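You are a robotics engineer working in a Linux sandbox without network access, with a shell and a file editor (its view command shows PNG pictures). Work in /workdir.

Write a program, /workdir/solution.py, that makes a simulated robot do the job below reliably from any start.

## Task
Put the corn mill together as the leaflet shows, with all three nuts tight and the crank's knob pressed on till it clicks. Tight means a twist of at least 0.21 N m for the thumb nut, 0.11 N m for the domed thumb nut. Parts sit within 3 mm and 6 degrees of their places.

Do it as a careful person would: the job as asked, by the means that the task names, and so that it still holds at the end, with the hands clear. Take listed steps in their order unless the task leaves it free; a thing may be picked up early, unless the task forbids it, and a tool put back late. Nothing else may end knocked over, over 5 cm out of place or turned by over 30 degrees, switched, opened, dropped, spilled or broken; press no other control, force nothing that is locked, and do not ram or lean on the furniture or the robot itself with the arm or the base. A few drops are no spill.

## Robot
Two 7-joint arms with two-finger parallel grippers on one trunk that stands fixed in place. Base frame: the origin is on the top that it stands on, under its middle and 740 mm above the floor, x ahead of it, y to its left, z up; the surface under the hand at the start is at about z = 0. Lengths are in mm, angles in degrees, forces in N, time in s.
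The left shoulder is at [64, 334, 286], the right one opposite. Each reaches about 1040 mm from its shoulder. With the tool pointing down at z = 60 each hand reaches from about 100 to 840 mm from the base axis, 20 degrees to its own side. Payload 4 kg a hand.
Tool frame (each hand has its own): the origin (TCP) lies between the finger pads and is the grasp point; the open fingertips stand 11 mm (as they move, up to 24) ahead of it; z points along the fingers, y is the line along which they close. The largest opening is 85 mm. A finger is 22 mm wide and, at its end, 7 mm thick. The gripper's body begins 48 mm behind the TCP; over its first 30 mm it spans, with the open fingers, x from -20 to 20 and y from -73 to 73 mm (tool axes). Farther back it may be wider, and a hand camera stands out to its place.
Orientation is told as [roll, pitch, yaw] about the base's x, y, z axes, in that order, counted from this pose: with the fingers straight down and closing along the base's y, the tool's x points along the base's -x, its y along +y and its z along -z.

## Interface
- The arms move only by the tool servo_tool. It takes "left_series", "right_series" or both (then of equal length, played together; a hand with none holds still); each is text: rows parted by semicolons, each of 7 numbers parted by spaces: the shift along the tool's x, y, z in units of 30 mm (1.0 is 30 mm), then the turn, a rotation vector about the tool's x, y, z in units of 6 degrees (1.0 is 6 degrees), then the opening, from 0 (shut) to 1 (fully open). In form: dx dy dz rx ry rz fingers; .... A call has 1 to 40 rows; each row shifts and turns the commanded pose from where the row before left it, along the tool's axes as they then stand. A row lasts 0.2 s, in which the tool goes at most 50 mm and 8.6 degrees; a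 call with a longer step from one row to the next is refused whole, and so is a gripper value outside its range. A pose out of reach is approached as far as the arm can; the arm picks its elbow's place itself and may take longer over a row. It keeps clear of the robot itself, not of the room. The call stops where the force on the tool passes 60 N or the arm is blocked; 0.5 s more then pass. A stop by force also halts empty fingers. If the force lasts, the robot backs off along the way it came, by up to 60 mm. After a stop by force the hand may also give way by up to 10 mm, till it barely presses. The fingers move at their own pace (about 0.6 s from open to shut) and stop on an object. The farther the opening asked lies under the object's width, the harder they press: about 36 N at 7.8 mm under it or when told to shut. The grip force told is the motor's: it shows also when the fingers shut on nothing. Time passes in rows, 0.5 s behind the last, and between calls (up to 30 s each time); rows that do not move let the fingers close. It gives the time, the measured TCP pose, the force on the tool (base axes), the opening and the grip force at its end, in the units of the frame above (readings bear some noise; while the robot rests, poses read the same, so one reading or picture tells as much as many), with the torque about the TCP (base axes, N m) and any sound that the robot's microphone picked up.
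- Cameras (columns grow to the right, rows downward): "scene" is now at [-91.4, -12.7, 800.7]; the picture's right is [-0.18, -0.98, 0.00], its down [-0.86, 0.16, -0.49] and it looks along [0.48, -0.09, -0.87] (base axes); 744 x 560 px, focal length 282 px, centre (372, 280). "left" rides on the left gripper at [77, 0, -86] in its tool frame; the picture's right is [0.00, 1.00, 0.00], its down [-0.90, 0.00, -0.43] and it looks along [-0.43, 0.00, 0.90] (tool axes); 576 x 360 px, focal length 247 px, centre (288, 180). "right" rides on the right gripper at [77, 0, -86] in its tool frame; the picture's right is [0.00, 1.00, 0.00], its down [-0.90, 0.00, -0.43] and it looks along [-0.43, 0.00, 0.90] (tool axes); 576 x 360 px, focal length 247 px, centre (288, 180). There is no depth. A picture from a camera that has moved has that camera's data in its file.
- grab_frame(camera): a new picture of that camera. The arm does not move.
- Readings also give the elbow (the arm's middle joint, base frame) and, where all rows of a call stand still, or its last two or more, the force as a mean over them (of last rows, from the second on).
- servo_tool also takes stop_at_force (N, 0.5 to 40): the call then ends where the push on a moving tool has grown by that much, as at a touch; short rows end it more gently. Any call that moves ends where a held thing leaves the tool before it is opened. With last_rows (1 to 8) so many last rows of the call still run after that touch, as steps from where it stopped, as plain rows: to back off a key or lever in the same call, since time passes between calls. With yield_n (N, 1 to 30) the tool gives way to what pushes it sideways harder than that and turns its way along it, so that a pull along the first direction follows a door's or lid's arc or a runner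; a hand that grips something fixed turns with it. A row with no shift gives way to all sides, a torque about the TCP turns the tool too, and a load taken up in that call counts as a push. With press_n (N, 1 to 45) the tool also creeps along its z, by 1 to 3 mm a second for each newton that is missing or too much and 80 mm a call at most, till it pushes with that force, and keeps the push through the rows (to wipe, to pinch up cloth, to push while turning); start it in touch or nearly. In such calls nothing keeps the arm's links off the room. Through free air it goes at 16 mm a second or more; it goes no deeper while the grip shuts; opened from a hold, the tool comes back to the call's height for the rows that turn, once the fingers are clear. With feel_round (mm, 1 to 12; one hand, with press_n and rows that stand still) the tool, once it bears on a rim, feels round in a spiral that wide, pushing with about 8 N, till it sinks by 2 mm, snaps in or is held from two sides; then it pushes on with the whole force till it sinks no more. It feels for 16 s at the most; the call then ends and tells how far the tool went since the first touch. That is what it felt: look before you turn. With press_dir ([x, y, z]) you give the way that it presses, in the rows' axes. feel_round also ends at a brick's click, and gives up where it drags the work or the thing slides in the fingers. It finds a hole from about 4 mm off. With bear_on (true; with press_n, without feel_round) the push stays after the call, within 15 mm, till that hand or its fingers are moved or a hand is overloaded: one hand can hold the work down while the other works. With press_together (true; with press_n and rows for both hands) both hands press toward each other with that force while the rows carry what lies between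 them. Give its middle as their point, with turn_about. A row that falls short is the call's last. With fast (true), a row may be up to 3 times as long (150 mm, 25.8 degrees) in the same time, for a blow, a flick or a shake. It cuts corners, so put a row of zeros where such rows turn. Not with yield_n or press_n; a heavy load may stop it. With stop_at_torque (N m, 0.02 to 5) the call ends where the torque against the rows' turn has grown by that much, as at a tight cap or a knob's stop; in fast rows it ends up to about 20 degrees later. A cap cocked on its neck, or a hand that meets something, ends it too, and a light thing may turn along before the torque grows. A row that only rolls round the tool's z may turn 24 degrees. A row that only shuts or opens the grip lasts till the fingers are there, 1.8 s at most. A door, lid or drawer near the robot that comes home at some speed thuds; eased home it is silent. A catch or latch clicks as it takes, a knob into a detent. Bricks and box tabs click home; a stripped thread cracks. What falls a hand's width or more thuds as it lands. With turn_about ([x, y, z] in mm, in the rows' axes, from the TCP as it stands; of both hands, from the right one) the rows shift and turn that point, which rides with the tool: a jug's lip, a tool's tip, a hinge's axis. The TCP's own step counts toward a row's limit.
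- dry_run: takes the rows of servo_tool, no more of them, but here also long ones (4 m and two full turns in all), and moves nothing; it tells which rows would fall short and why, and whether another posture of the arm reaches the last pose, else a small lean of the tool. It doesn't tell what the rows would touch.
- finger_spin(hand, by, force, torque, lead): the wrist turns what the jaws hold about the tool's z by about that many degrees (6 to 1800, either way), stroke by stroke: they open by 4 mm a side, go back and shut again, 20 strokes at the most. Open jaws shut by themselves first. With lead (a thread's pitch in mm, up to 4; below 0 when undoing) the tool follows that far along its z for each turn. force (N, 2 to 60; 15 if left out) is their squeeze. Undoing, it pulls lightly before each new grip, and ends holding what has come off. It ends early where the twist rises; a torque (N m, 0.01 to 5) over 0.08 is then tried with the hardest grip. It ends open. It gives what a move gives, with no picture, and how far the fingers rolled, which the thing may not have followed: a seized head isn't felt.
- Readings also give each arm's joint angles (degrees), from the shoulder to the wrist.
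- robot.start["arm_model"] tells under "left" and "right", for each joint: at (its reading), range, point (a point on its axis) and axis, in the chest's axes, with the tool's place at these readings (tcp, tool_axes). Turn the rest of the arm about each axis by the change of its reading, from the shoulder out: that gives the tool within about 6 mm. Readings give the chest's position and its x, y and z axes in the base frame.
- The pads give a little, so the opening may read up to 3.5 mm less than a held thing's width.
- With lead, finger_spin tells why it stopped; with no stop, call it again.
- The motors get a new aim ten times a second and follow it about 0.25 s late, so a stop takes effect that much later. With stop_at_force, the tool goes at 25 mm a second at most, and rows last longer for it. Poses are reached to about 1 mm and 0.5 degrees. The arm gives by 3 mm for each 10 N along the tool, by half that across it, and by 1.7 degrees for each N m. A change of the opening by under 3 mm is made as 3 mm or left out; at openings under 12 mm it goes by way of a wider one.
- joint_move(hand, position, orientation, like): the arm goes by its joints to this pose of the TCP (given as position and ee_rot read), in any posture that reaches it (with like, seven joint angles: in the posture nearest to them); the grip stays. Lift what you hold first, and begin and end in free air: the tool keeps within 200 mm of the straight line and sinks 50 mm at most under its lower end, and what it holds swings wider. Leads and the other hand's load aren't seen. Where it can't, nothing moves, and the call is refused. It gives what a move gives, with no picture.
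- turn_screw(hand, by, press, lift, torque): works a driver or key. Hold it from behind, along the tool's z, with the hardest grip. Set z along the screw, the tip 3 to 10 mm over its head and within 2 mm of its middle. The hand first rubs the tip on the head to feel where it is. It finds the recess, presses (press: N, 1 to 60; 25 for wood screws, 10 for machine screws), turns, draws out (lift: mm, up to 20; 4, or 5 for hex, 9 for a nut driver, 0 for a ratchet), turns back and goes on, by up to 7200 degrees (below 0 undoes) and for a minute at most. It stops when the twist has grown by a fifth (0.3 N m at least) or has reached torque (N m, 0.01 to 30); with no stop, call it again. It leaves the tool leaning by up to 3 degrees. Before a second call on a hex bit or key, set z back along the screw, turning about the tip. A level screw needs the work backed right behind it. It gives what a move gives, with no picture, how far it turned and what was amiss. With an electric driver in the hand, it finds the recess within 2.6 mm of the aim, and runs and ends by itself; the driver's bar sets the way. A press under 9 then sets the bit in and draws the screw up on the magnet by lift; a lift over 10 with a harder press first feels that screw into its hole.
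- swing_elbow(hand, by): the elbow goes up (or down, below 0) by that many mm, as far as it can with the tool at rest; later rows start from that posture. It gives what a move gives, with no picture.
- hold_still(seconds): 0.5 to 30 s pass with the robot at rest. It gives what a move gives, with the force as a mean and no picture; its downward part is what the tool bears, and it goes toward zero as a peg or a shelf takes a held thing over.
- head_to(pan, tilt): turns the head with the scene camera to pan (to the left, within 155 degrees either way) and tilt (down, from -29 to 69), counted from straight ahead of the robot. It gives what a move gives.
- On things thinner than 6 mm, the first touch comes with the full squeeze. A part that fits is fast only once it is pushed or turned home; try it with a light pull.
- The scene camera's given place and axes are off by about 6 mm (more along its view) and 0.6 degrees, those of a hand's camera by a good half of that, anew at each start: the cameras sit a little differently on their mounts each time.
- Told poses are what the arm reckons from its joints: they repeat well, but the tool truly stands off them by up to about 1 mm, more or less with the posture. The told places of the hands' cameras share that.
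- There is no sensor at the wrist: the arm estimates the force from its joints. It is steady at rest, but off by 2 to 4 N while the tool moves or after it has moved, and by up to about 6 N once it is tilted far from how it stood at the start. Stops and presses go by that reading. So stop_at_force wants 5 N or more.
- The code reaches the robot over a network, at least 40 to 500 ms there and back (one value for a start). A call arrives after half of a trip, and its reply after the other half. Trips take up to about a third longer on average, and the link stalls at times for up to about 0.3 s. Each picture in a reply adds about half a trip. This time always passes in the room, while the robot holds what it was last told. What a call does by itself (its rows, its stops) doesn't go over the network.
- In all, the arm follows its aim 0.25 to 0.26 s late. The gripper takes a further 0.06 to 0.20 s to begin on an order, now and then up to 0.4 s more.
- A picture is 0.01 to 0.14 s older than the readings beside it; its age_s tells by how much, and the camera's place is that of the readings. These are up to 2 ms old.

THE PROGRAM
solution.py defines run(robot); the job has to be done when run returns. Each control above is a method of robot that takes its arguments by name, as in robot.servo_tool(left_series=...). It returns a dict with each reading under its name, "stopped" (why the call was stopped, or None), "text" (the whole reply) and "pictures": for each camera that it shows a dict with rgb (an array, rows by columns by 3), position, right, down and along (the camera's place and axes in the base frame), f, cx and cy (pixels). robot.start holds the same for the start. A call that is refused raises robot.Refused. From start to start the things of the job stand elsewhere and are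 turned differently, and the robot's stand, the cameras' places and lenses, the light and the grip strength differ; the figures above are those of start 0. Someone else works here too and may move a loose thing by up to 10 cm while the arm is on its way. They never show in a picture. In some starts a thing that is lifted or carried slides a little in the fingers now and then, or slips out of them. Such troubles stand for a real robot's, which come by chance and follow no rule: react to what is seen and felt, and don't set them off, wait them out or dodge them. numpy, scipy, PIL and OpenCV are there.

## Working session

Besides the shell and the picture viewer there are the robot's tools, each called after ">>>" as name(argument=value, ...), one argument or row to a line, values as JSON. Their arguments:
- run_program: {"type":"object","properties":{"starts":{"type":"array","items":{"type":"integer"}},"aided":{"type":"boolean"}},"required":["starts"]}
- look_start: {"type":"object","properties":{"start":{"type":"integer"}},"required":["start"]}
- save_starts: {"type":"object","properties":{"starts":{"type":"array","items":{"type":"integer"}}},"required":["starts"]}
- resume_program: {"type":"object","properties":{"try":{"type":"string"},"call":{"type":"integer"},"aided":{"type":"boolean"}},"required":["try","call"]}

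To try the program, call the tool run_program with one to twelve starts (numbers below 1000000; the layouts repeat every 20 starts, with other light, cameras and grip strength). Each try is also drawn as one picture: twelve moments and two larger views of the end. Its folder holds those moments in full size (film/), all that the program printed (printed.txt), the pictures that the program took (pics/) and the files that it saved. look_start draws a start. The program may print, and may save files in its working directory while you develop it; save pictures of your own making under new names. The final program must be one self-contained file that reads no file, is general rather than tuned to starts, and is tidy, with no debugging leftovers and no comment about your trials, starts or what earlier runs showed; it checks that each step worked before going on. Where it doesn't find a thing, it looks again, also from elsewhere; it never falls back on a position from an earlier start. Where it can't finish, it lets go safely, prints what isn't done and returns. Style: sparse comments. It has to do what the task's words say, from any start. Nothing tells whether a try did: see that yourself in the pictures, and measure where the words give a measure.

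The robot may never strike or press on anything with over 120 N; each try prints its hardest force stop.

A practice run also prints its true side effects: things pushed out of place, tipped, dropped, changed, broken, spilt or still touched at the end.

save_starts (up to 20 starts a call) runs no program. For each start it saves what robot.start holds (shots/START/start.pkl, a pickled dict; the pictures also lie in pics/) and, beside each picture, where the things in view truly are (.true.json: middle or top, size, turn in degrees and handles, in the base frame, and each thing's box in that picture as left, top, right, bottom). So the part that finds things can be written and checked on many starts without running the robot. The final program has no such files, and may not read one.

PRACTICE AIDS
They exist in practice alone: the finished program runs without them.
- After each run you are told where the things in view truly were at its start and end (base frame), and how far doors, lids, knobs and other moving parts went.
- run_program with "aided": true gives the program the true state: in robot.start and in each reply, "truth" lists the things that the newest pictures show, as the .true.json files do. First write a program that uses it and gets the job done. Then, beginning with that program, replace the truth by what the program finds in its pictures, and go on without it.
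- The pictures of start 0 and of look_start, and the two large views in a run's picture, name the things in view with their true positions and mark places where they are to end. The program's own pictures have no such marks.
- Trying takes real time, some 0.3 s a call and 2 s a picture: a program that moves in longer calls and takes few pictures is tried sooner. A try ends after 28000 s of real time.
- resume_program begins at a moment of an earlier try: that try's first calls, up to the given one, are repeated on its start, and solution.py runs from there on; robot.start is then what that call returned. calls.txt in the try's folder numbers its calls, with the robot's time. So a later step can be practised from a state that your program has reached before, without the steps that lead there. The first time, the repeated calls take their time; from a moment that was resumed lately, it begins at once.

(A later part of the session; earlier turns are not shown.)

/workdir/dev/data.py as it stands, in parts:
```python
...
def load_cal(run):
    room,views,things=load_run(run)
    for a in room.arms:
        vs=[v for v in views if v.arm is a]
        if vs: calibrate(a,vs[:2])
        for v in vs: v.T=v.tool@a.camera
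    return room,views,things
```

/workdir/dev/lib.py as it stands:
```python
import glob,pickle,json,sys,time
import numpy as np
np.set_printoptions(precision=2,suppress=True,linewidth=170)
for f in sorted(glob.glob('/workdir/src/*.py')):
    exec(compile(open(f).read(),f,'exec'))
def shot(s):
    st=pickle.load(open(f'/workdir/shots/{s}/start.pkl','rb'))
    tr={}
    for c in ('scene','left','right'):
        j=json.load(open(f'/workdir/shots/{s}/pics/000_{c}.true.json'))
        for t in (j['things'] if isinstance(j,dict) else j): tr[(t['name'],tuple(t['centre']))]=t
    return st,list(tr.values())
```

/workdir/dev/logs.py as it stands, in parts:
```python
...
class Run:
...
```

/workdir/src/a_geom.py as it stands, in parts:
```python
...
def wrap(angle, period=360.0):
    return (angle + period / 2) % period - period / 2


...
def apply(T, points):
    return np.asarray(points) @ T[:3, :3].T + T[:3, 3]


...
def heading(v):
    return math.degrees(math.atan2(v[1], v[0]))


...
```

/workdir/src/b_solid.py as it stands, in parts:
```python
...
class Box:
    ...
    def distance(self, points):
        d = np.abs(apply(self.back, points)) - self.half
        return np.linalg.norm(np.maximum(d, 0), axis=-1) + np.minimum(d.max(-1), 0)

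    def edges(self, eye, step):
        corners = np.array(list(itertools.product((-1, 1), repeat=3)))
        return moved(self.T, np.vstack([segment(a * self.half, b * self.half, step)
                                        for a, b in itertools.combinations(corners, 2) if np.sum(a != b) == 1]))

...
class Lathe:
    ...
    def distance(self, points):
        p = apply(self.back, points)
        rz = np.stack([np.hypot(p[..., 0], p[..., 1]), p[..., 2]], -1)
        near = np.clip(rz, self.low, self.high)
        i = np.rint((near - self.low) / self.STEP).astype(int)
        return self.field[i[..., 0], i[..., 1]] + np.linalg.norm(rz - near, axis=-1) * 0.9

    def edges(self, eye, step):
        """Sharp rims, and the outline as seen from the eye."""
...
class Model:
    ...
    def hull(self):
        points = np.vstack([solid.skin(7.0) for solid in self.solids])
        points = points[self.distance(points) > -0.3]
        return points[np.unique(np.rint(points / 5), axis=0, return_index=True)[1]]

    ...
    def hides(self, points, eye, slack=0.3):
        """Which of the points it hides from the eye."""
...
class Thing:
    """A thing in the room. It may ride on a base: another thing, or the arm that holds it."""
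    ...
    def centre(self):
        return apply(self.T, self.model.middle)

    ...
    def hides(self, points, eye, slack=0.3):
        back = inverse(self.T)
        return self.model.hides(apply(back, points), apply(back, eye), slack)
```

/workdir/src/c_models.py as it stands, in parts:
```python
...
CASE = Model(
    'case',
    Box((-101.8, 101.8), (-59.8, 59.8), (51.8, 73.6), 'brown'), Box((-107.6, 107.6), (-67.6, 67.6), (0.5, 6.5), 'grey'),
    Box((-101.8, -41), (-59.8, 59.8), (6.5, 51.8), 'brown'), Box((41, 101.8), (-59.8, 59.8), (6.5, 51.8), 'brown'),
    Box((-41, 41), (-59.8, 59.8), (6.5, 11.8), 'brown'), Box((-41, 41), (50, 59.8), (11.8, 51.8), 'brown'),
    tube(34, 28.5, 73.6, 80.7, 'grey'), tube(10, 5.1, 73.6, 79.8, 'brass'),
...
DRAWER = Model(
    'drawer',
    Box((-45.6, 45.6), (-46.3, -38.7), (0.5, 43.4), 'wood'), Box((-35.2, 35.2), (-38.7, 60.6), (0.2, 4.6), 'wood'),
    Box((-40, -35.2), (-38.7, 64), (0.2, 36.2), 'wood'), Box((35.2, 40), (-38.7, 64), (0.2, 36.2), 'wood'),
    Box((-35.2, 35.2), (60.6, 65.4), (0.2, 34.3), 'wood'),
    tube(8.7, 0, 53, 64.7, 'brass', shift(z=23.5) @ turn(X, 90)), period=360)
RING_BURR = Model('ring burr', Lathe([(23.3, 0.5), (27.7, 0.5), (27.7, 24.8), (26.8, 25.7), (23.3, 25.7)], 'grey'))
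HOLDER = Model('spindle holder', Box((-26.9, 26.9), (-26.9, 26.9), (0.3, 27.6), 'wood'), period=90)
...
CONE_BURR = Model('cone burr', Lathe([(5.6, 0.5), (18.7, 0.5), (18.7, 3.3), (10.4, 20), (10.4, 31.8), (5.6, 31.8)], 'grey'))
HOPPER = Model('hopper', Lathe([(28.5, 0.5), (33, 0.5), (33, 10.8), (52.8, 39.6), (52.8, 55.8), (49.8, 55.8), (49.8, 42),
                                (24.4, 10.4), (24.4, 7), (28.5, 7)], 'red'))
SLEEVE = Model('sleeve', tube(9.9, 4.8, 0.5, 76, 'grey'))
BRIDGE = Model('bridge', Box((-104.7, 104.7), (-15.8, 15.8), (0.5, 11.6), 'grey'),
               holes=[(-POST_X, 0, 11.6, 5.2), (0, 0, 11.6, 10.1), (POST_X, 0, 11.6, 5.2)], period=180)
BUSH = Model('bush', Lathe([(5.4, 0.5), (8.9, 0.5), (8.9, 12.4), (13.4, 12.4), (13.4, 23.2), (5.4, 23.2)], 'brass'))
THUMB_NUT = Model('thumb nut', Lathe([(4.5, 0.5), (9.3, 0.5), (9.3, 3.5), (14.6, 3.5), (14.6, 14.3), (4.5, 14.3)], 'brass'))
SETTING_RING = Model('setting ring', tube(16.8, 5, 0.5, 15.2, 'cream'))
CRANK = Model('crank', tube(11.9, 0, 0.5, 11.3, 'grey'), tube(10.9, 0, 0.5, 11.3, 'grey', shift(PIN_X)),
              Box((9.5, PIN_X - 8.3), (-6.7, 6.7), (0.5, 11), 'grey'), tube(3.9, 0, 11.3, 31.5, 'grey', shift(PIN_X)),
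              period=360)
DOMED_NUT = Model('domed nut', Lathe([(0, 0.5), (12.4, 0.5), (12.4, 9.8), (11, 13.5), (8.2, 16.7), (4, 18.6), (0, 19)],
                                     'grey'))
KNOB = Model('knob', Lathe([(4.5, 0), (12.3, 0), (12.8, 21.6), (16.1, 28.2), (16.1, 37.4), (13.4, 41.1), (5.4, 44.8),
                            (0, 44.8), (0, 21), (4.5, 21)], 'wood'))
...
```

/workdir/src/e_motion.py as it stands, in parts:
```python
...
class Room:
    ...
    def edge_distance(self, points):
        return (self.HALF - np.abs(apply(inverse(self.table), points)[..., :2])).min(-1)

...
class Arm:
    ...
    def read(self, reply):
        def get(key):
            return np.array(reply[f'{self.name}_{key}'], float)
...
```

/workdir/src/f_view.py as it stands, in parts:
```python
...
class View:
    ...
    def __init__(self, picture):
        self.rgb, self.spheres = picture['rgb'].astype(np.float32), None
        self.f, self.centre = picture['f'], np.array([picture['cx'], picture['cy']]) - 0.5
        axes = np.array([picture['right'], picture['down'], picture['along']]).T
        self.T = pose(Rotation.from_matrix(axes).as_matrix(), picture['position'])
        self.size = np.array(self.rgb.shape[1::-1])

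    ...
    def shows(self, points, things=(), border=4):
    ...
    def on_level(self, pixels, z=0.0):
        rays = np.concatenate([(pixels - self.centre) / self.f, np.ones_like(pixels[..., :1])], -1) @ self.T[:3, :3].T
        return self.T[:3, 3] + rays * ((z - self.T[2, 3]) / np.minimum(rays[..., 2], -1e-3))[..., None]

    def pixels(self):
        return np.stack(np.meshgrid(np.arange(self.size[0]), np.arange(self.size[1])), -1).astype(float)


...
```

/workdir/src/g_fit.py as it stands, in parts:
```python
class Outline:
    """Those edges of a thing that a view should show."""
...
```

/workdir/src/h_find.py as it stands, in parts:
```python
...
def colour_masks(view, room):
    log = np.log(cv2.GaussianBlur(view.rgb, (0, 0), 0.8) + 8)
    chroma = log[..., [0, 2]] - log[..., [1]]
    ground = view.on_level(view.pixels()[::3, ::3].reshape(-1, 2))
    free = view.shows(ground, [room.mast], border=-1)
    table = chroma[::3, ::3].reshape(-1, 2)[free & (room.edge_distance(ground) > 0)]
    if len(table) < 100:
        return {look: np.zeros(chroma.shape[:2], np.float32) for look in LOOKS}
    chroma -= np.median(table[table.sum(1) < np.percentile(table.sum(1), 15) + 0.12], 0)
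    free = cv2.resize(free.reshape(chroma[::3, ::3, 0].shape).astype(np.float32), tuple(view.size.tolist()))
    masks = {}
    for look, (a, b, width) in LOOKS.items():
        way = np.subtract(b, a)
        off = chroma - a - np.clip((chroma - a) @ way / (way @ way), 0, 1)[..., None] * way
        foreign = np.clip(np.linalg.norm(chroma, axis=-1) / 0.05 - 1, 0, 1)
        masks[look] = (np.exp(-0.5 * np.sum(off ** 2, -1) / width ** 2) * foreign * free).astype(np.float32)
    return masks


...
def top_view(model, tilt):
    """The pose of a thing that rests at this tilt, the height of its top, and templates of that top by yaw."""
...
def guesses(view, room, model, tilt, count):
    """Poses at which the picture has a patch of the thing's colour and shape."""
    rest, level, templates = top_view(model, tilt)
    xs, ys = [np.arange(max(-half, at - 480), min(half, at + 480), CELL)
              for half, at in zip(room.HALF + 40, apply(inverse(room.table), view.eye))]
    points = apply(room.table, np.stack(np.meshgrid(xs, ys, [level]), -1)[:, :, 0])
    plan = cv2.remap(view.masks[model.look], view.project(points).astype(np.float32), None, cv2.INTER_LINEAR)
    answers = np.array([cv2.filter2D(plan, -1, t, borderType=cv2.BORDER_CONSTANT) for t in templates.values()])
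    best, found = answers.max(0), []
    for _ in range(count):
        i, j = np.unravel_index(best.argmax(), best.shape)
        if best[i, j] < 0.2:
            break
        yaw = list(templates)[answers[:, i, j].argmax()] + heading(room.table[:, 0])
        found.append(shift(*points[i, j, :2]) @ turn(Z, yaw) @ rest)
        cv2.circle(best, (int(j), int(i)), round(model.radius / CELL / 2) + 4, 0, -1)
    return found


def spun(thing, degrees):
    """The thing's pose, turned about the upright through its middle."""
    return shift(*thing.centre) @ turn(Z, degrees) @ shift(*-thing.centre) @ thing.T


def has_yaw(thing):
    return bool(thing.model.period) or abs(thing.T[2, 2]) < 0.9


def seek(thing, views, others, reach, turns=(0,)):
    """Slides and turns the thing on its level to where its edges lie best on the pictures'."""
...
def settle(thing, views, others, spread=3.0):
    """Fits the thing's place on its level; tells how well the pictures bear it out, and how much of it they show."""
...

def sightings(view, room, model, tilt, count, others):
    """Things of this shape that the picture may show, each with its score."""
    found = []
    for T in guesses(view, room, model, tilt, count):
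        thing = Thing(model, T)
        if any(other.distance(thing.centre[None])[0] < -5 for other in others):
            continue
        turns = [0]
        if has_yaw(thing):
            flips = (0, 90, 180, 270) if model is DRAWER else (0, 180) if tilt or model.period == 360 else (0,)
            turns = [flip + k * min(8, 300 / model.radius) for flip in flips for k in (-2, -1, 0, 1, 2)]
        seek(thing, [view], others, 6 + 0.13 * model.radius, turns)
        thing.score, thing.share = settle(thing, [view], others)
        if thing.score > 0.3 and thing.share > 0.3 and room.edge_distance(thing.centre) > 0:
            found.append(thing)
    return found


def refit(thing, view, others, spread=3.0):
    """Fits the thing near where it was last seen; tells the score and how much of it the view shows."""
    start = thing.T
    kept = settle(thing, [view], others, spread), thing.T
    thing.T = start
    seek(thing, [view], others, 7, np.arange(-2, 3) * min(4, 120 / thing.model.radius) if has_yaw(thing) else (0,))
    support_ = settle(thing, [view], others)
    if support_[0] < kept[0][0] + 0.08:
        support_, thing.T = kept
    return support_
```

```bash
cd /workdir && cat > dev/tl.py <<'E'
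import pickle,sys,glob
d=pickle.load(open(glob.glob(f'runs/{sys.argv[1]}*/log.pkl')[0],'rb')); base=d['state']['call'] if d.get('state') else 0
a,b=int(sys.argv[2]),int(sys.argv[3]); names=sys.argv[4:]; last=None
for i,e in enumerate(d['log']):
    if a<=i+1+base<=b:
        s=' '.join('%s%s y%d t%d %s'%(t['name'][:9],[int(x) for x in t['centre']],t['yaw'],t['tilt'],[int(x) for x in t['foot_top_z']]) for t in e['reply'].get('truth') or [] if any(t['name']==n.replace('_',' ') for n in names))
        if s!=last and s: print(i+1+base,e['tool'][:6],s)
        last=s or last
E
python dev/tl.py 011_start13 300 374 crank domed_thumb_nut spindle; python dev/tl.py 011_start13 229 264 thumb_nut; python dev/tl.py 011_start10 255 300 setting_ring; tail -32 runs/011_start10/notes.txt | grep -v confirm| cut -c1-200 | head -14;  tail -32 runs/011_start9/notes.txt | cut -c1-200 | head -8
```

```text
300 joint_ spindle[419, -108, 137] y-107 t0 [61, 213] crank[408, -145, 268] y-107 t0 [252, 284] domed thu[401, -369, 10] y-121 t0 [0, 19]
302 servo_ spindle[419, -108, 137] y-107 t0 [61, 213] crank[408, -147, 233] y-107 t1 [217, 250] domed thu[401, -369, 10] y-121 t0 [0, 19]
304 servo_ spindle[419, -108, 137] y-107 t0 [61, 213] crank[408, -148, 233] y-107 t2 [216, 251] domed thu[401, -369, 10] y-121 t0 [0, 19]
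305 servo_ spindle[419, -108, 137] y-107 t0 [61, 213] crank[408, -147, 207] y-107 t1 [190, 224] domed thu[401, -369, 10] y-121 t0 [0, 19]
306 servo_ spindle[419, -108, 137] y-107 t0 [61, 213] crank[408, -147, 207] y-107 t1 [190, 223] domed thu[401, -369, 10] y-121 t0 [0, 19]
307 servo_ spindle[419, -108, 137] y-107 t0 [61, 213] crank[408, -148, 203] y-107 t8 [180, 226] domed thu[401, -369, 10] y-121 t0 [0, 19]
317 servo_ spindle[419, -108, 137] y-107 t0 [61, 213] crank[408, -148, 203] y-107 t8 [180, 226] domed thu[400, -369, 10] y-121 t0 [0, 19]
318 servo_ spindle[419, -108, 137] y-107 t0 [61, 213] crank[408, -148, 203] y-107 t8 [180, 226] domed thu[401, -369, 49] y-121 t0 [40, 59]
319 servo_ spindle[419, -108, 137] y-107 t0 [61, 213] crank[408, -148, 203] y-107 t8 [180, 226] domed thu[400, -369, 134] y-121 t0 [125, 144]
321 joint_ spindle[419, -108, 137] y-107 t0 [61, 213] crank[408, -148, 203] y-107 t8 [180, 226] domed thu[419, -111, 262] y148 t0 [253, 272]
323 servo_ spindle[419, -108, 137] y-107 t0 [61, 213] crank[408, -148, 203] y-107 t8 [180, 226] domed thu[419, -109, 226] y148 t0 [216, 235]
325 servo_ spindle[419, -108, 137] y-107 t0 [61, 213] crank[408, -148, 203] y-107 t8 [180, 226] domed thu[419, -109, 225] y148 t0 [215, 235]
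326 servo_ spindle[419, -108, 137] y-107 t0 [61, 213] crank[408, -148, 203] y-107 t8 [180, 226] domed thu[419, -109, 219] y148 t0 [209, 228]
327 finger spindle[419, -108, 137] y151 t0 [61, 213] crank[383, -89, 203] y151 t7 [180, 225] domed thu[419, -108, 218] y49 t0 [208, 227]
329 finger spindle[419, -108, 137] y-110 t0 [61, 213] crank[405, -147, 203] y-110 t7 [181, 225] domed thu[419, -108, 217] y-1 t0 [208, 227]
331 finger spindle[420, -108, 137] y27 t1 [61, 213] crank[456, -88, 203] y27 t8 [180, 225] domed thu[420, -107, 217] y-1 t1 [207, 227]
333 finger spindle[419, -107, 137] y144 t1 [61, 213] crank[385, -84, 203] y144 t8 [180, 225] domed thu[419, -107, 217] y-10 t1 [207, 226]
335 finger spindle[419, -108, 137] y-103 t0 [61, 213] crank[410, -148, 203] y-103 t7 [181, 225] domed thu[419, -108, 216] y0 t0 [207, 226]
362 servo_ spindle[419, -108, 137] y-103 t0 [61, 213] crank[410, -148, 202] y-103 t10 [177, 226] domed thu[419, -109, 216] y0 t0 [207, 226]
363 servo_ spindle[420, -108, 137] y-98 t0 [61, 213] crank[415, -149, 202] y-98 t11 [176, 227] domed thu[420, -109, 216] y6 t0 [207, 226]
364 servo_ spindle[420, -108, 137] y-97 t0 [61, 213] crank[416, -149, 202] y-97 t11 [177, 227] domed thu[420, -109, 216] y7 t0 [207, 226]
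365 servo_ spindle[420, -108, 137] y-81 t0 [61, 213] crank[426, -149, 201] y-81 t10 [176, 227] domed thu[420, -109, 216] y23 t0 [207, 226]
367 servo_ spindle[420, -108, 137] y-81 t0 [61, 213] crank[426, -149, 202] y-81 t10 [176, 227] domed thu[420, -109, 216] y24 t0 [207, 226]
368 servo_ spindle[420, -108, 137] y-80 t0 [61, 213] crank[427, -149, 201] y-79 t11 [175, 227] domed thu[420, -109, 216] y25 t0 [207, 226]
370 servo_ spindle[419, -108, 137] y-79 t0 [61, 213] crank[427, -149, 203] y-79 t9 [179, 227] domed thu[420, -109, 216] y25 t0 [207, 226]
229 grab_f thumb nut[393, -193, 189] y28 t1 [181, 197] thumb nut[522, -595, 8] y22 t0 [0, 15]
230 servo_ thumb nut[393, -193, 187] y28 t2 [179, 195] thumb nut[522, -595, 8] y22 t0 [0, 15]
231 servo_ thumb nut[394, -192, 177] y28 t0 [170, 185] thumb nut[522, -595, 8] y22 t0 [0, 15]
232 finger thumb nut[394, -192, 174] y-92 t0 [167, 182] thumb nut[522, -595, 8] y22 t0 [0, 15]
234 finger thumb nut[394, -192, 171] y78 t0 [164, 179] thumb nut[522, -595, 8] y22 t0 [0, 15]
236 finger thumb nut[394, -192, 170] y2 t0 [162, 177] thumb nut[522, -595, 8] y22 t0 [0, 15]
248 servo_ thumb nut[394, -192, 170] y2 t0 [162, 177] thumb nut[522, -595, 8] y22 t1 [0, 16]
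249 servo_ thumb nut[394, -192, 170] y2 t0 [162, 177] thumb nut[522, -595, 48] y22 t1 [41, 56]
250 servo_ thumb nut[394, -192, 170] y2 t0 [162, 177] thumb nut[521, -595, 132] y22 t1 [124, 140]
251 joint_ thumb nut[394, -192, 170] y2 t0 [162, 177] thumb nut[522, -595, 133] y22 t1 [125, 141]
252 joint_ thumb nut[394, -192, 170] y2 t0 [162, 177] thumb nut[410, -307, 376] y54 t1 [368, 384]
253 joint_ thumb nut[394, -192, 170] y2 t0 [162, 177] thumb nut[445, -24, 224] y58 t1 [217, 232]
255 servo_ thumb nut[394, -192, 170] y2 t0 [162, 177] thumb nut[445, -22, 188] y58 t1 [181, 196]
256 grab_f thumb nut[394, -192, 170] y2 t0 [162, 177] thumb nut[445, -23, 188] y58 t1 [181, 196]
257 servo_ thumb nut[394, -192, 170] y2 t0 [162, 177] thumb nut[445, -24, 187] y58 t1 [179, 195]
258 servo_ thumb nut[394, -192, 170] y2 t0 [162, 177] thumb nut[445, -24, 177] y58 t0 [170, 185]
259 finger thumb nut[394, -192, 170] y2 t0 [162, 177] thumb nut[445, -24, 174] y178 t0 [167, 182]
261 finger thumb nut[394, -192, 170] y2 t0 [162, 177] thumb nut[445, -24, 172] y178 t0 [164, 179]
263 finger thumb nut[394, -192, 170] y2 t0 [162, 177] thumb nut[445, -24, 170] y30 t0 [162, 177]
255 finger setting r[185, -310, 8] y-131 t0 [0, 16]
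273 servo_ setting r[185, -310, 48] y-131 t0 [40, 56]
274 servo_ setting r[185, -309, 133] y-131 t0 [125, 141]
275 joint_ setting r[197, -276, 8] y-162 t0 [0, 16]
[255 837s] spin None [-1.45 -0.25  4.58] [-0.2  0.8 -0.3]
[257 899s]    >> finger_spin fingers rolled: 720.0 | strokes: 5
[257 899s] spin None [-0.85 -0.35  2.18] [-0.2 -0.6 -0.5]
[259 964s]    >> finger_spin fingers rolled: 553.0 | strokes: 6 | stopped: the twist at the wrist rose to the torque asked for
[259 964s] spin the twist at the wrist rose to the torque asked for [-1.35 -0.25  0.58] [-0.4  0.7  0.1]
[260 964s] let go at [ 0.85 -0.24  0.57] [-0.4  0.7  0.1]
[265 972s] === step 11
[265 972s] take setting ring left 15 16.45
[272 993s] gripped 32.8 27.0 [-1.6  0.5  0.5] [ 0.06  0.11 -0.09]
[274 996s] lifted None 32.8 [-0.5  0.1 -0.1]
[275 1000s]    >> joint_move stopped (left hand): the held thing left the tool; the commanded pose 
[275 1000s] Traceback (most recent call last):
  File "solution.py", line 1338, in run
    step()
    step()
    ~~~~^^
  File "solution.py", line 1244, in <lambda>
    lambda: self.put_on(SPINDLE, shift(z=61), 21),
            ~~~~~~~~~~~^^^^^^^^^^^^^^^^^^^^^^^^^^
  File "solution.py", line 1163, in put_on
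    plan, tool = self.bring(model, seat, entry)
                 ~~~~~~~~~~^^^^^^^^^^^^^^^^^^^^
```

```bash
cd /workdir && export OMP_NUM_THREADS=1 OPENBLAS_NUM_THREADS=1; cat > /tmp/a.py <<'E'
exec(open('dev/logs.py').read())
for run in ('011_start9','011_start13'):
  R=Run(run)
  for i,e in enumerate(R.log):
    if 'refused' in e:
        h=e['args']['hand']; p=[x for x in R.log[:i] if 'left_position' in x['reply']][-1]['reply']
        print(run,i,h,'from',np.round(p[h+'_joint angles']),p[h+'_position'],'to',np.round(e['args']['like']),np.round(e['args']['position']),'other',np.round(p[{'left':'right','right':'left'}[h]+'_joint angles']))
R=Run('011_start13')
import collections
sim=collections.Counter(); wall=collections.Counter(); t=0; n=collections.Counter()
for e in R.log:
    if 'wall' not in e: continue
    k=e['tool']+('/stop' if 'stop_at_force' in e['args'] else '/press' if 'press_n' in e['args'] else '')
    t1=e['reply'].get('time',t); sim[k]+=t1-t; t=t1; wall[k]+=e['wall'][1]-e['wall'][0]; n[k]+=1
for k in sim: print(k,n[k],round(sim[k]),round(wall[k]))
print([round(sum(e['wall'][1]-e['wall'][0] for e in R.log[a:a+40] if 'wall' in e)/(([e['reply']['time'] for e in R.log[:a+40] if 'time' in e['reply']][-1])-([0]+[e['reply']['time'] for e in R.log[:a] if 'time' in e['reply']])[-1]),1) for a in range(0,370,40)])
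t=0;q={}
for e in R.log[:130]:
    r=e['reply']
    if e['tool']=='joint_move' and 'time' in r and q:
        h=e['args']['hand']; d=np.array(r[h+'_joint angles'])-q[h]; print('%.1fs %s'%(r['time']-t,np.round(d)),end='; ')
    if 'time' in r: t=r['time']; q={h:np.array(r[h+'_joint angles']) for h in ('left','right')}
E
python /tmp/a.py
```

```text
011_start9 64 left from [35. 26. -1. 98.  0. 57. -7.] [419.0, 73.6, 180.5] to [-28. -10.   0.  70.   0. 120.  -7.] [237. 421. 548.] other [  1. -22.   0. 100.   0. 102. -73.]
011_start9 66 left from [ 5.  8.  1. 84. -0. 89. -7.] [429.5, 304.1, 384.0] to [-28. -10.   0.  70.   0. 120.  -7.] [237. 421. 548.] other [  1. -22.   0. 100.   0. 102. -73.]
011_start9 68 left from [ -3.  -1.   9.  77.  -0. 104.  -7.] [349.7, 389.8, 474.6] to [-28. -10.   0.  70.   0. 120.  -7.] [237. 421. 548.] other [  1. -22.   0. 100.   0. 102. -73.]
011_start13 352 left from [ 74.  54.   0.  49.  -9.  64. -56.] [220.7, -367.4, 156.7] to [ 71.  53.  22.  40.  61.  40. -28.] [ 635. -345.  489.] other [ -60.  -22.    0.  100.    0.  102. -120.]
servo_tool 159 208 388
grab_frame 79 0 90
joint_move 58 277 455
hold_still 16 20 23
servo_tool/stop 33 86 195
servo_tool/press 17 44 231
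finger_spin 11 668 2713
[1.9, 1.9, 1.9, 1.7, 1.6, 3.0, 3.0, 2.6, 4.5, 5.9]
3.6s [-32. -52.  13.  47.  -5.   5. -18.]; 4.1s [ 21. -49. -27.  30.  13.  16.  14.]; 10.3s [  63.   46.   -0.    8.   -1.  -54. -187.]; 6.3s [ -1. -17.  -2. -20.   0.  37.  -0.]; 6.2s [ -1.  25.  -1.  17.   1. -42. 109.]; 5.3s [  3.  -4.   2.  10.  -2.  -7. -90.]; 5.2s [-65. -13.   0.  27.  -1. -15.  19.]; 5.8s [ 55. -11.  -3. -34.   1.  46.  79.]; 2.5s [  0.  38.  -1. -12.   2. -26.  -1.]; 5.8s [-110.  -63.    3.   30.   -3.   33.    1.]; 7.7s [ 71.  71.  -2. -53.   0. -18. 138.]; 3.2s [-20. -43.   4.  42.  -2.   1.   0.]; 2.0s [-22.  14.  -2.  11.   0. -25.  24.]; 6.1s [ -2. -13.  -0.  -9.  -0.  22.  -0.]; 5.6s [ 11.  43.   3. -13. -30. -15. -97.]; 8.2s [ -5. -41.  -6.  15.  29.  12. 127.]; 2.3s [ 20.  13.   6.   9.  30. -14.   0.]; 10.9s [  58.   60.    1.  -11.  -32.  -38. -116.]; 3.1s [-53. -40.   1.   5. -31.  26.  -1.]; 3.9s [ 18. -30.  -1.  -2.  32.  22.  -9.]; 2.4s [ 18.  26.  -0. -16. -28.  -2.  -0.]; 4.8s [-31. -54.   2.  32.  28.  14.  -0.]; 
```

```bash
cd /workdir && python - <<'E'
p='src/f_view.py'; s=open(p).read()
s=s.replace("        self.rgb, self.spheres = picture['rgb'].astype(np.float32), None","        self.rgb, self.spheres, self.masks = picture['rgb'].astype(np.float32), None, None")
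open(p,'w').write(s)
p='src/h_find.py'; s=open(p).read()
s=s.replace("    rest, level, templates = top_view(model, tilt)\n","    rest, level, templates = top_view(model, tilt)\n    view.masks = view.masks or colour_masks(view, room)\n")
s=s.replace('''    return masks
''','''    masks['grey'] = np.maximum(masks['grey'], (view.rgb.min(2) > 235) * free)
    return masks
''')
a=s.index('def sightings'); b=s.index('def refit')
s=s[:a]+'''def flips(thing):
    """Turns about the upright that leave the thing's patch of colour much the same."""
    if not has_yaw(thing) or thing.model.period in (90, 180) and abs(thing.T[2, 2]) > 0.9:
        return (0,)
    return (0, 90, 180, 270) if thing.model is DRAWER else (0, 180)


def sightings(view, room, model, tilt, count, others):
    """Things of this shape that the picture may show."""
    found = []
    for T in guesses(view, room, model, tilt, count):
        guess = Thing(model, T)
        if any(other.distance(guess.centre[None])[0] < -2 for other in others):
            continue
        for flip in flips(guess):
            thing = Thing(model, spun(guess, flip))
            turns = np.arange(-2, 3) * min(8, 300 / model.radius) if has_yaw(thing) else (0,)
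            seek(thing, [view], others, 7 + 0.13 * model.radius, turns)
            score, share = settle(thing, [view], others)
            if score > 0.35 and share > 0.3 and room.edge_distance(thing.centre) > 0:
                found.append(thing)
    return found


def evidence(thing, views, known):
    """How well the views bear the thing out, counting no edge that lies on a known thing."""
    weight = total = 0.0
    for view in views:
        outline = Outline(view, thing, known)
        count = len(outline.edges)
        if count:
            behind = view.on_level(outline.pixels(), 1.0)
            for other in known:
                bare = ~other.hides(behind, view.eye, -1.5)
                outline.edges, behind = outline.edges[bare], behind[bare]
            worth = (outline.share * len(outline.edges) / count * 400 / np.linalg.norm(view.eye - thing.centre)) ** 2
            weight, total = weight + worth, total + worth * outline.score()
    return total / (weight + 0.15)


def overlap(thing, other):
    near = np.linalg.norm(thing.centre - other.centre) < thing.model.radius + other.model.radius
    return near and other.distance(apply(thing.T, thing.model.hull)).min() < -1.5


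def showing(thing, views):
    return [view for view in views if np.linalg.norm(view.eye - thing.centre) < 500 + 2 * thing.model.radius
            and view.shows(apply(thing.T, thing.model.hull[::9])).mean() > 0.2]


def identify(candidates, views, known, wanted):
    """Picks the candidates that the views bear out best, as many of each kind as are wanted."""
    distinct, found = [], []
    for thing in candidates:
        settle(thing, showing(thing, views), known)
        if not any(thing.model is other.model and same_place(thing, other) for other in distinct):
            distinct.append(thing)
    wanted = list(wanted)
    while True:
        distinct = [thing for thing in distinct
                    if thing.model in wanted and not any(overlap(thing, other) for other in known + found)]
        scores = [evidence(thing, showing(thing, views), known + found) for thing in distinct]
        if max(scores, default=0) < 0.36:
            return found
        found.append(distinct.pop(np.argmax(scores)))
        found[-1].score = max(scores); found[-1].rivals = [(t.name, round(s, 2), round(np.linalg.norm(t.centre - found[-1].centre))) for t, s in zip([t for t in distinct], np.delete(scores, np.argmax(scores)))]
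        wanted.remove(found[-1].model)


def same_place(thing, other):
    return thing.distance(apply(other.T, other.model.hull)).max() < 1.5 and (
        not has_yaw(thing) or thing.model.period in (90, 180) or np.abs(thing.T - other.T)[:3, :3].max() < 0.5)


'''+s[b:]
open(p,'w').write(s)
E
cat > dev/t_ident.py <<'E'
exec(open('dev/data.py').read())
GROUPS=[[CASE],[DRAWER],[HOPPER],[HOLDER],[BRIDGE],[CRANK],[KNOB],[RING_BURR,SLEEVE,SLEEVE,CONE_BURR],[BUSH,THUMB_NUT,THUMB_NUT,SETTING_RING],[DOMED_NUT]]
for run in sys.argv[1:]:
    room,views,things=load_cal(run); t0=time.time()
    hv=[v for v in views if v.arm]; known=[]
    for g in GROUPS:
        C=[t for m in set(g) for v in hv for t in sightings(v,room,m,83 if m is KNOB else 0,g.count(m)+(1 if m.radius>40 else 3),known)]
        F=identify(C,hv,known,g); known+=F
        for f in F:
            tr=[t for t in things if t.model is f.model]
            t=min(tr,key=lambda t:np.linalg.norm(t.centre-f.centre)) if tr else None
            print('  %-14s %.2f views %d err %s yaw %s'%(f.name,f.score,len(showing(f,hv)),t and (f.centre-t.centre)[:2].round(1),t and f.model.period and round(wrap(heading(t.T[:,0])-heading(f.T[:,0]),f.model.period),1)),sorted([r for r in f.rivals if r[0]==f.name and (g.count(f.model)==1 or r[1]<.6) or r[2]<15],key=lambda r:-r[1])[:3])
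        if len(F)<len(g): print('  MISSING',[m.name for m in g],len(F))
    print(run,len(hv),'views %.0fs'%(time.time()-t0))
E
export OMP_NUM_THREADS=1 OPENBLAS_NUM_THREADS=1; (python dev/t_ident.py 008_start9 008_start15 > /tmp/o1 2>&1 & python dev/t_ident.py 008_start7 008_start2 > /tmp/o2 2>&1; wait); cat /tmp/o1 /tmp/o2 | sed 's/np.float64//g'
```

```text
  case           0.66 views 1 err [ 0.1 -0.6] yaw 0.4 [('case', (0.65), 0)]
  drawer         0.68 views 4 err [ 0.9 -0.4] yaw -0.1 [('drawer', (0.48), 21), ('drawer', (0.47), 26), ('drawer', (0.45), 5)]
  hopper         0.56 views 4 err [0.2 0.1] yaw 0 []
  spindle holder 0.65 views 4 err [ 0.5 -0.8] yaw -0.2 []
  bridge         0.85 views 3 err [ 0.3 -0.5] yaw -0.4 [('bridge', (0.55), 41), ('bridge', (0.54), 47), ('bridge', (0.31), 261)]
  crank          0.69 views 3 err [ 0.7 -0.1] yaw 0.0 [('crank', (0.57), 0), ('crank', (0.27), 189), ('crank', (0.26), 187)]
  knob           0.66 views 3 err [ 1.  -0.3] yaw 0 [('knob', (0.38), 4), ('knob', (0.34), 2), ('knob', (0.32), 8)]
  cone burr      0.70 views 4 err [-0.4 -0. ] yaw 0 [('cone burr', (0.26), 802), ('cone burr', (0.24), 149), ('cone burr', (0.13), 158)]
  sleeve         0.62 views 4 err [0.7 0.1] yaw 0 [('sleeve', (0.54), 63), ('sleeve', (0.33), 739), ('sleeve', (0.28), 506)]
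  ring burr      0.55 views 1 err [ 0.5 -0. ] yaw 0 []
  sleeve         0.54 views 1 err [-0.5 -0.6] yaw 0 [('sleeve', (0.33), 695), ('sleeve', (0.28), 453), ('sleeve', (0.22), 394)]
  thumb nut      0.80 views 3 err [ 0.5 -0.4] yaw 0 [('bush', (0.52), 5), ('thumb nut', (0.41), 102), ('bush', (0.39), 10)]
  setting ring   0.73 views 3 err [ 0.9 -0.4] yaw 0 [('setting ring', (0.0), 429)]
  thumb nut      0.69 views 3 err [ 0.7 -0.4] yaw 0 [('thumb nut', (0.41), 251), ('bush', (0.38), 9), ('thumb nut', (0.36), 254)]
  bush           0.66 views 3 err [ 0.7 -1. ] yaw 0 [('bush', (0.4), 9)]
  domed nut      0.58 views 3 err [ 1.  -0.4] yaw 0 [('domed nut', (0.19), 650), ('domed nut', (0.0), 208)]
008_start9 8 views 21s
  case           0.69 views 3 err [1.4 0.8] yaw 179.7 [('case', (0.69), 0), ('case', (0.28), 76), ('case', (0.26), 76)]
  drawer         0.53 views 3 err [1.9 0.6] yaw -0.2 [('drawer', (0.38), 16), ('drawer', (0.28), 18)]
  hopper         0.45 views 4 err [1.1 1.8] yaw 0 [('hopper', (0.32), 4)]
  spindle holder 0.51 views 3 err [0.1 0.2] yaw 0.0 [('spindle holder', (0.11), 29)]
  bridge         0.73 views 2 err [ 2.1 -0.6] yaw -0.3 [('bridge', (0.52), 40), ('bridge', (0.46), 44), ('bridge', (0.2), 845)]
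  crank          0.49 views 2 err [0.4 3.2] yaw -0.8 [('crank', (0.46), 1)]
  knob           0.47 views 5 err [ 2.  -1.7] yaw 0 [('knob', (0.34), 2), ('knob', (0.33), 253), ('knob', (0.32), 268)]
  sleeve         0.73 views 3 err [1.3 1.8] yaw 0 [('sleeve', (0.53), 108), ('sleeve', (0.11), 680), ('sleeve', (0.1), 805)]
  cone burr      0.54 views 2 err [0.1 2. ] yaw 0 []
  sleeve         0.53 views 2 err [0.6 0.5] yaw 0 [('sleeve', (0.11), 756), ('sleeve', (0.1), 872)]
  ring burr      0.47 views 4 err [1.2 1.2] yaw 0 [('ring burr', (0.24), 7)]
  thumb nut      0.68 views 2 err [ 2.3 -1. ] yaw 0 [('thumb nut', (0.47), 377), ('bush', (0.46), 6), ('thumb nut', (0.37), 112)]
  setting ring   0.62 views 3 err [ 1.  -0.7] yaw 0 [('thumb nut', (0.36), 2), ('setting ring', (0.11), 725), ('setting ring', (0.02), 934)]
  bush           0.59 views 3 err [ 1.8 -0.2] yaw 0 [('thumb nut', (0.37), 5), ('thumb nut', (0.33), 5), ('thumb nut', (0.31), 6)]
  thumb nut      0.47 views 4 err [ 2.  -1.5] yaw 0 [('thumb nut', (0.19), 11), ('thumb nut', (0.02), 637)]
  domed nut      0.38 views 3 err [-1.  -0.2] yaw 0 [('domed nut', (0.33), 2), ('domed nut', (0.06), 359)]
008_start15 8 views 20s
  case           0.37 views 1 err [ 6.4 -6.5] yaw -179.5 [('case', (0.35), 0)]
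  drawer         0.65 views 3 err [-0.2  1.4] yaw 0.2 [('drawer', (0.45), 5), ('drawer', (0.43), 7), ('drawer', (0.42), 14)]
  hopper         0.73 views 1 err [0.5 0.9] yaw 0 []
  spindle holder 0.72 views 1 err [1.1 0.4] yaw 0.6 []
  bridge         0.74 views 2 err [ 0.8 -0.9] yaw 0.1 [('bridge', (0.47), 37), ('bridge', (0.42), 82)]
  crank          0.60 views 3 err [0.4 0.3] yaw 0.2 [('crank', (0.47), 0), ('crank', (0.34), 341), ('crank', (0.33), 343)]
  knob           0.61 views 3 err [-0.  -0.9] yaw 0 [('knob', (0.4), 3), ('knob', (0.37), 3), ('knob', (0.31), 4)]
  sleeve         0.67 views 1 err [1.1 0.4] yaw 0 [('sleeve', (0.54), 109), ('sleeve', (0.32), 575), ('sleeve', (0.3), 613)]
  cone burr      0.66 views 1 err [1.3 0.6] yaw 0 []
  ring burr      0.59 views 2 err [0.6 1.1] yaw 0 []
  sleeve         0.54 views 1 err [0.6 0.3] yaw 0 [('sleeve', (0.32), 514), ('sleeve', (0.3), 549)]
  setting ring   0.74 views 3 err [ 0.3 -0.3] yaw 0 [('thumb nut', (0.33), 2)]
  thumb nut      0.71 views 3 err [ 0.8 -0.6] yaw 0 [('bush', (0.45), 5), ('thumb nut', (0.35), 92), ('bush', (0.32), 10)]
  thumb nut      0.70 views 3 err [ 1.1 -0.3] yaw 0 [('thumb nut', (0.35), 214), ('bush', (0.35), 8), ('bush', (0.34), 10)]
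  bush           0.70 views 3 err [ 0.8 -0.2] yaw 0 []
  domed nut      0.49 views 4 err [ 1.1 -0.6] yaw 0 [('domed nut', (0.12), 370)]
008_start7 6 views 15s
  case           0.61 views 3 err [-0.8  0.5] yaw -179.9 [('case', (0.6), 0)]
  drawer         0.64 views 5 err [-1.6  1.7] yaw 0.3 [('drawer', (0.43), 6), ('drawer', (0.42), 8), ('drawer', (0.4), 18)]
  hopper         0.74 views 3 err [-0.3  0. ] yaw 0 [('hopper', (0.34), 4)]
  spindle holder 0.70 views 3 err [-1.8  0.1] yaw 0.5 [('spindle holder', (0.02), 314)]
  bridge         0.75 views 4 err [0.  0.6] yaw -0.3 [('bridge', (0.55), 22), ('bridge', (0.48), 39), ('bridge', (0.4), 88)]
  crank          0.59 views 5 err [-0.3  2. ] yaw 0.4 [('crank', (0.52), 0), ('crank', (0.36), 270), ('crank', (0.3), 287)]
  knob           0.57 views 3 err [0.3 0.4] yaw 0 [('knob', (0.39), 2), ('knob', (0.3), 3), ('knob', (0.29), 3)]
  sleeve         0.73 views 2 err [-1.2  0.4] yaw 0 [('sleeve', (0.32), 437), ('sleeve', (0.32), 225), ('sleeve', (0.22), 331)]
  cone burr      0.73 views 2 err [-1.8  0.7] yaw 0 [('cone burr', (0.29), 114), ('cone burr', (0.25), 125), ('cone burr', (0.03), 216)]
  sleeve         0.67 views 2 err [-1.5 -0.3] yaw 0 [('sleeve', (0.32), 454), ('sleeve', (0.32), 118), ('sleeve', (0.22), 343)]
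  ring burr      0.56 views 4 err [-2.3 -0.7] yaw 0 [('ring burr', (0.49), 3), ('ring burr', (0.43), 4), ('ring burr', (0.23), 485)]
  thumb nut      0.70 views 2 err [-0.9  1.1] yaw 0 [('bush', (0.54), 5), ('setting ring', (0.38), 3), ('thumb nut', (0.38), 183)]
  thumb nut      0.66 views 4 err [1.  0.5] yaw 0 [('bush', (0.4), 5), ('thumb nut', (0.38), 327), ('bush', (0.38), 10)]
  setting ring   0.66 views 3 err [-0.9  1.6] yaw 0 []
  bush           0.52 views 3 err [-0.9  0.6] yaw 0 []
  domed nut      0.44 views 2 err [0.4 0.4] yaw 0 [('domed nut', (0.37), 666), ('domed nut', (0.34), 745), ('domed nut', (0.25), 549)]
008_start2 8 views 20s
```

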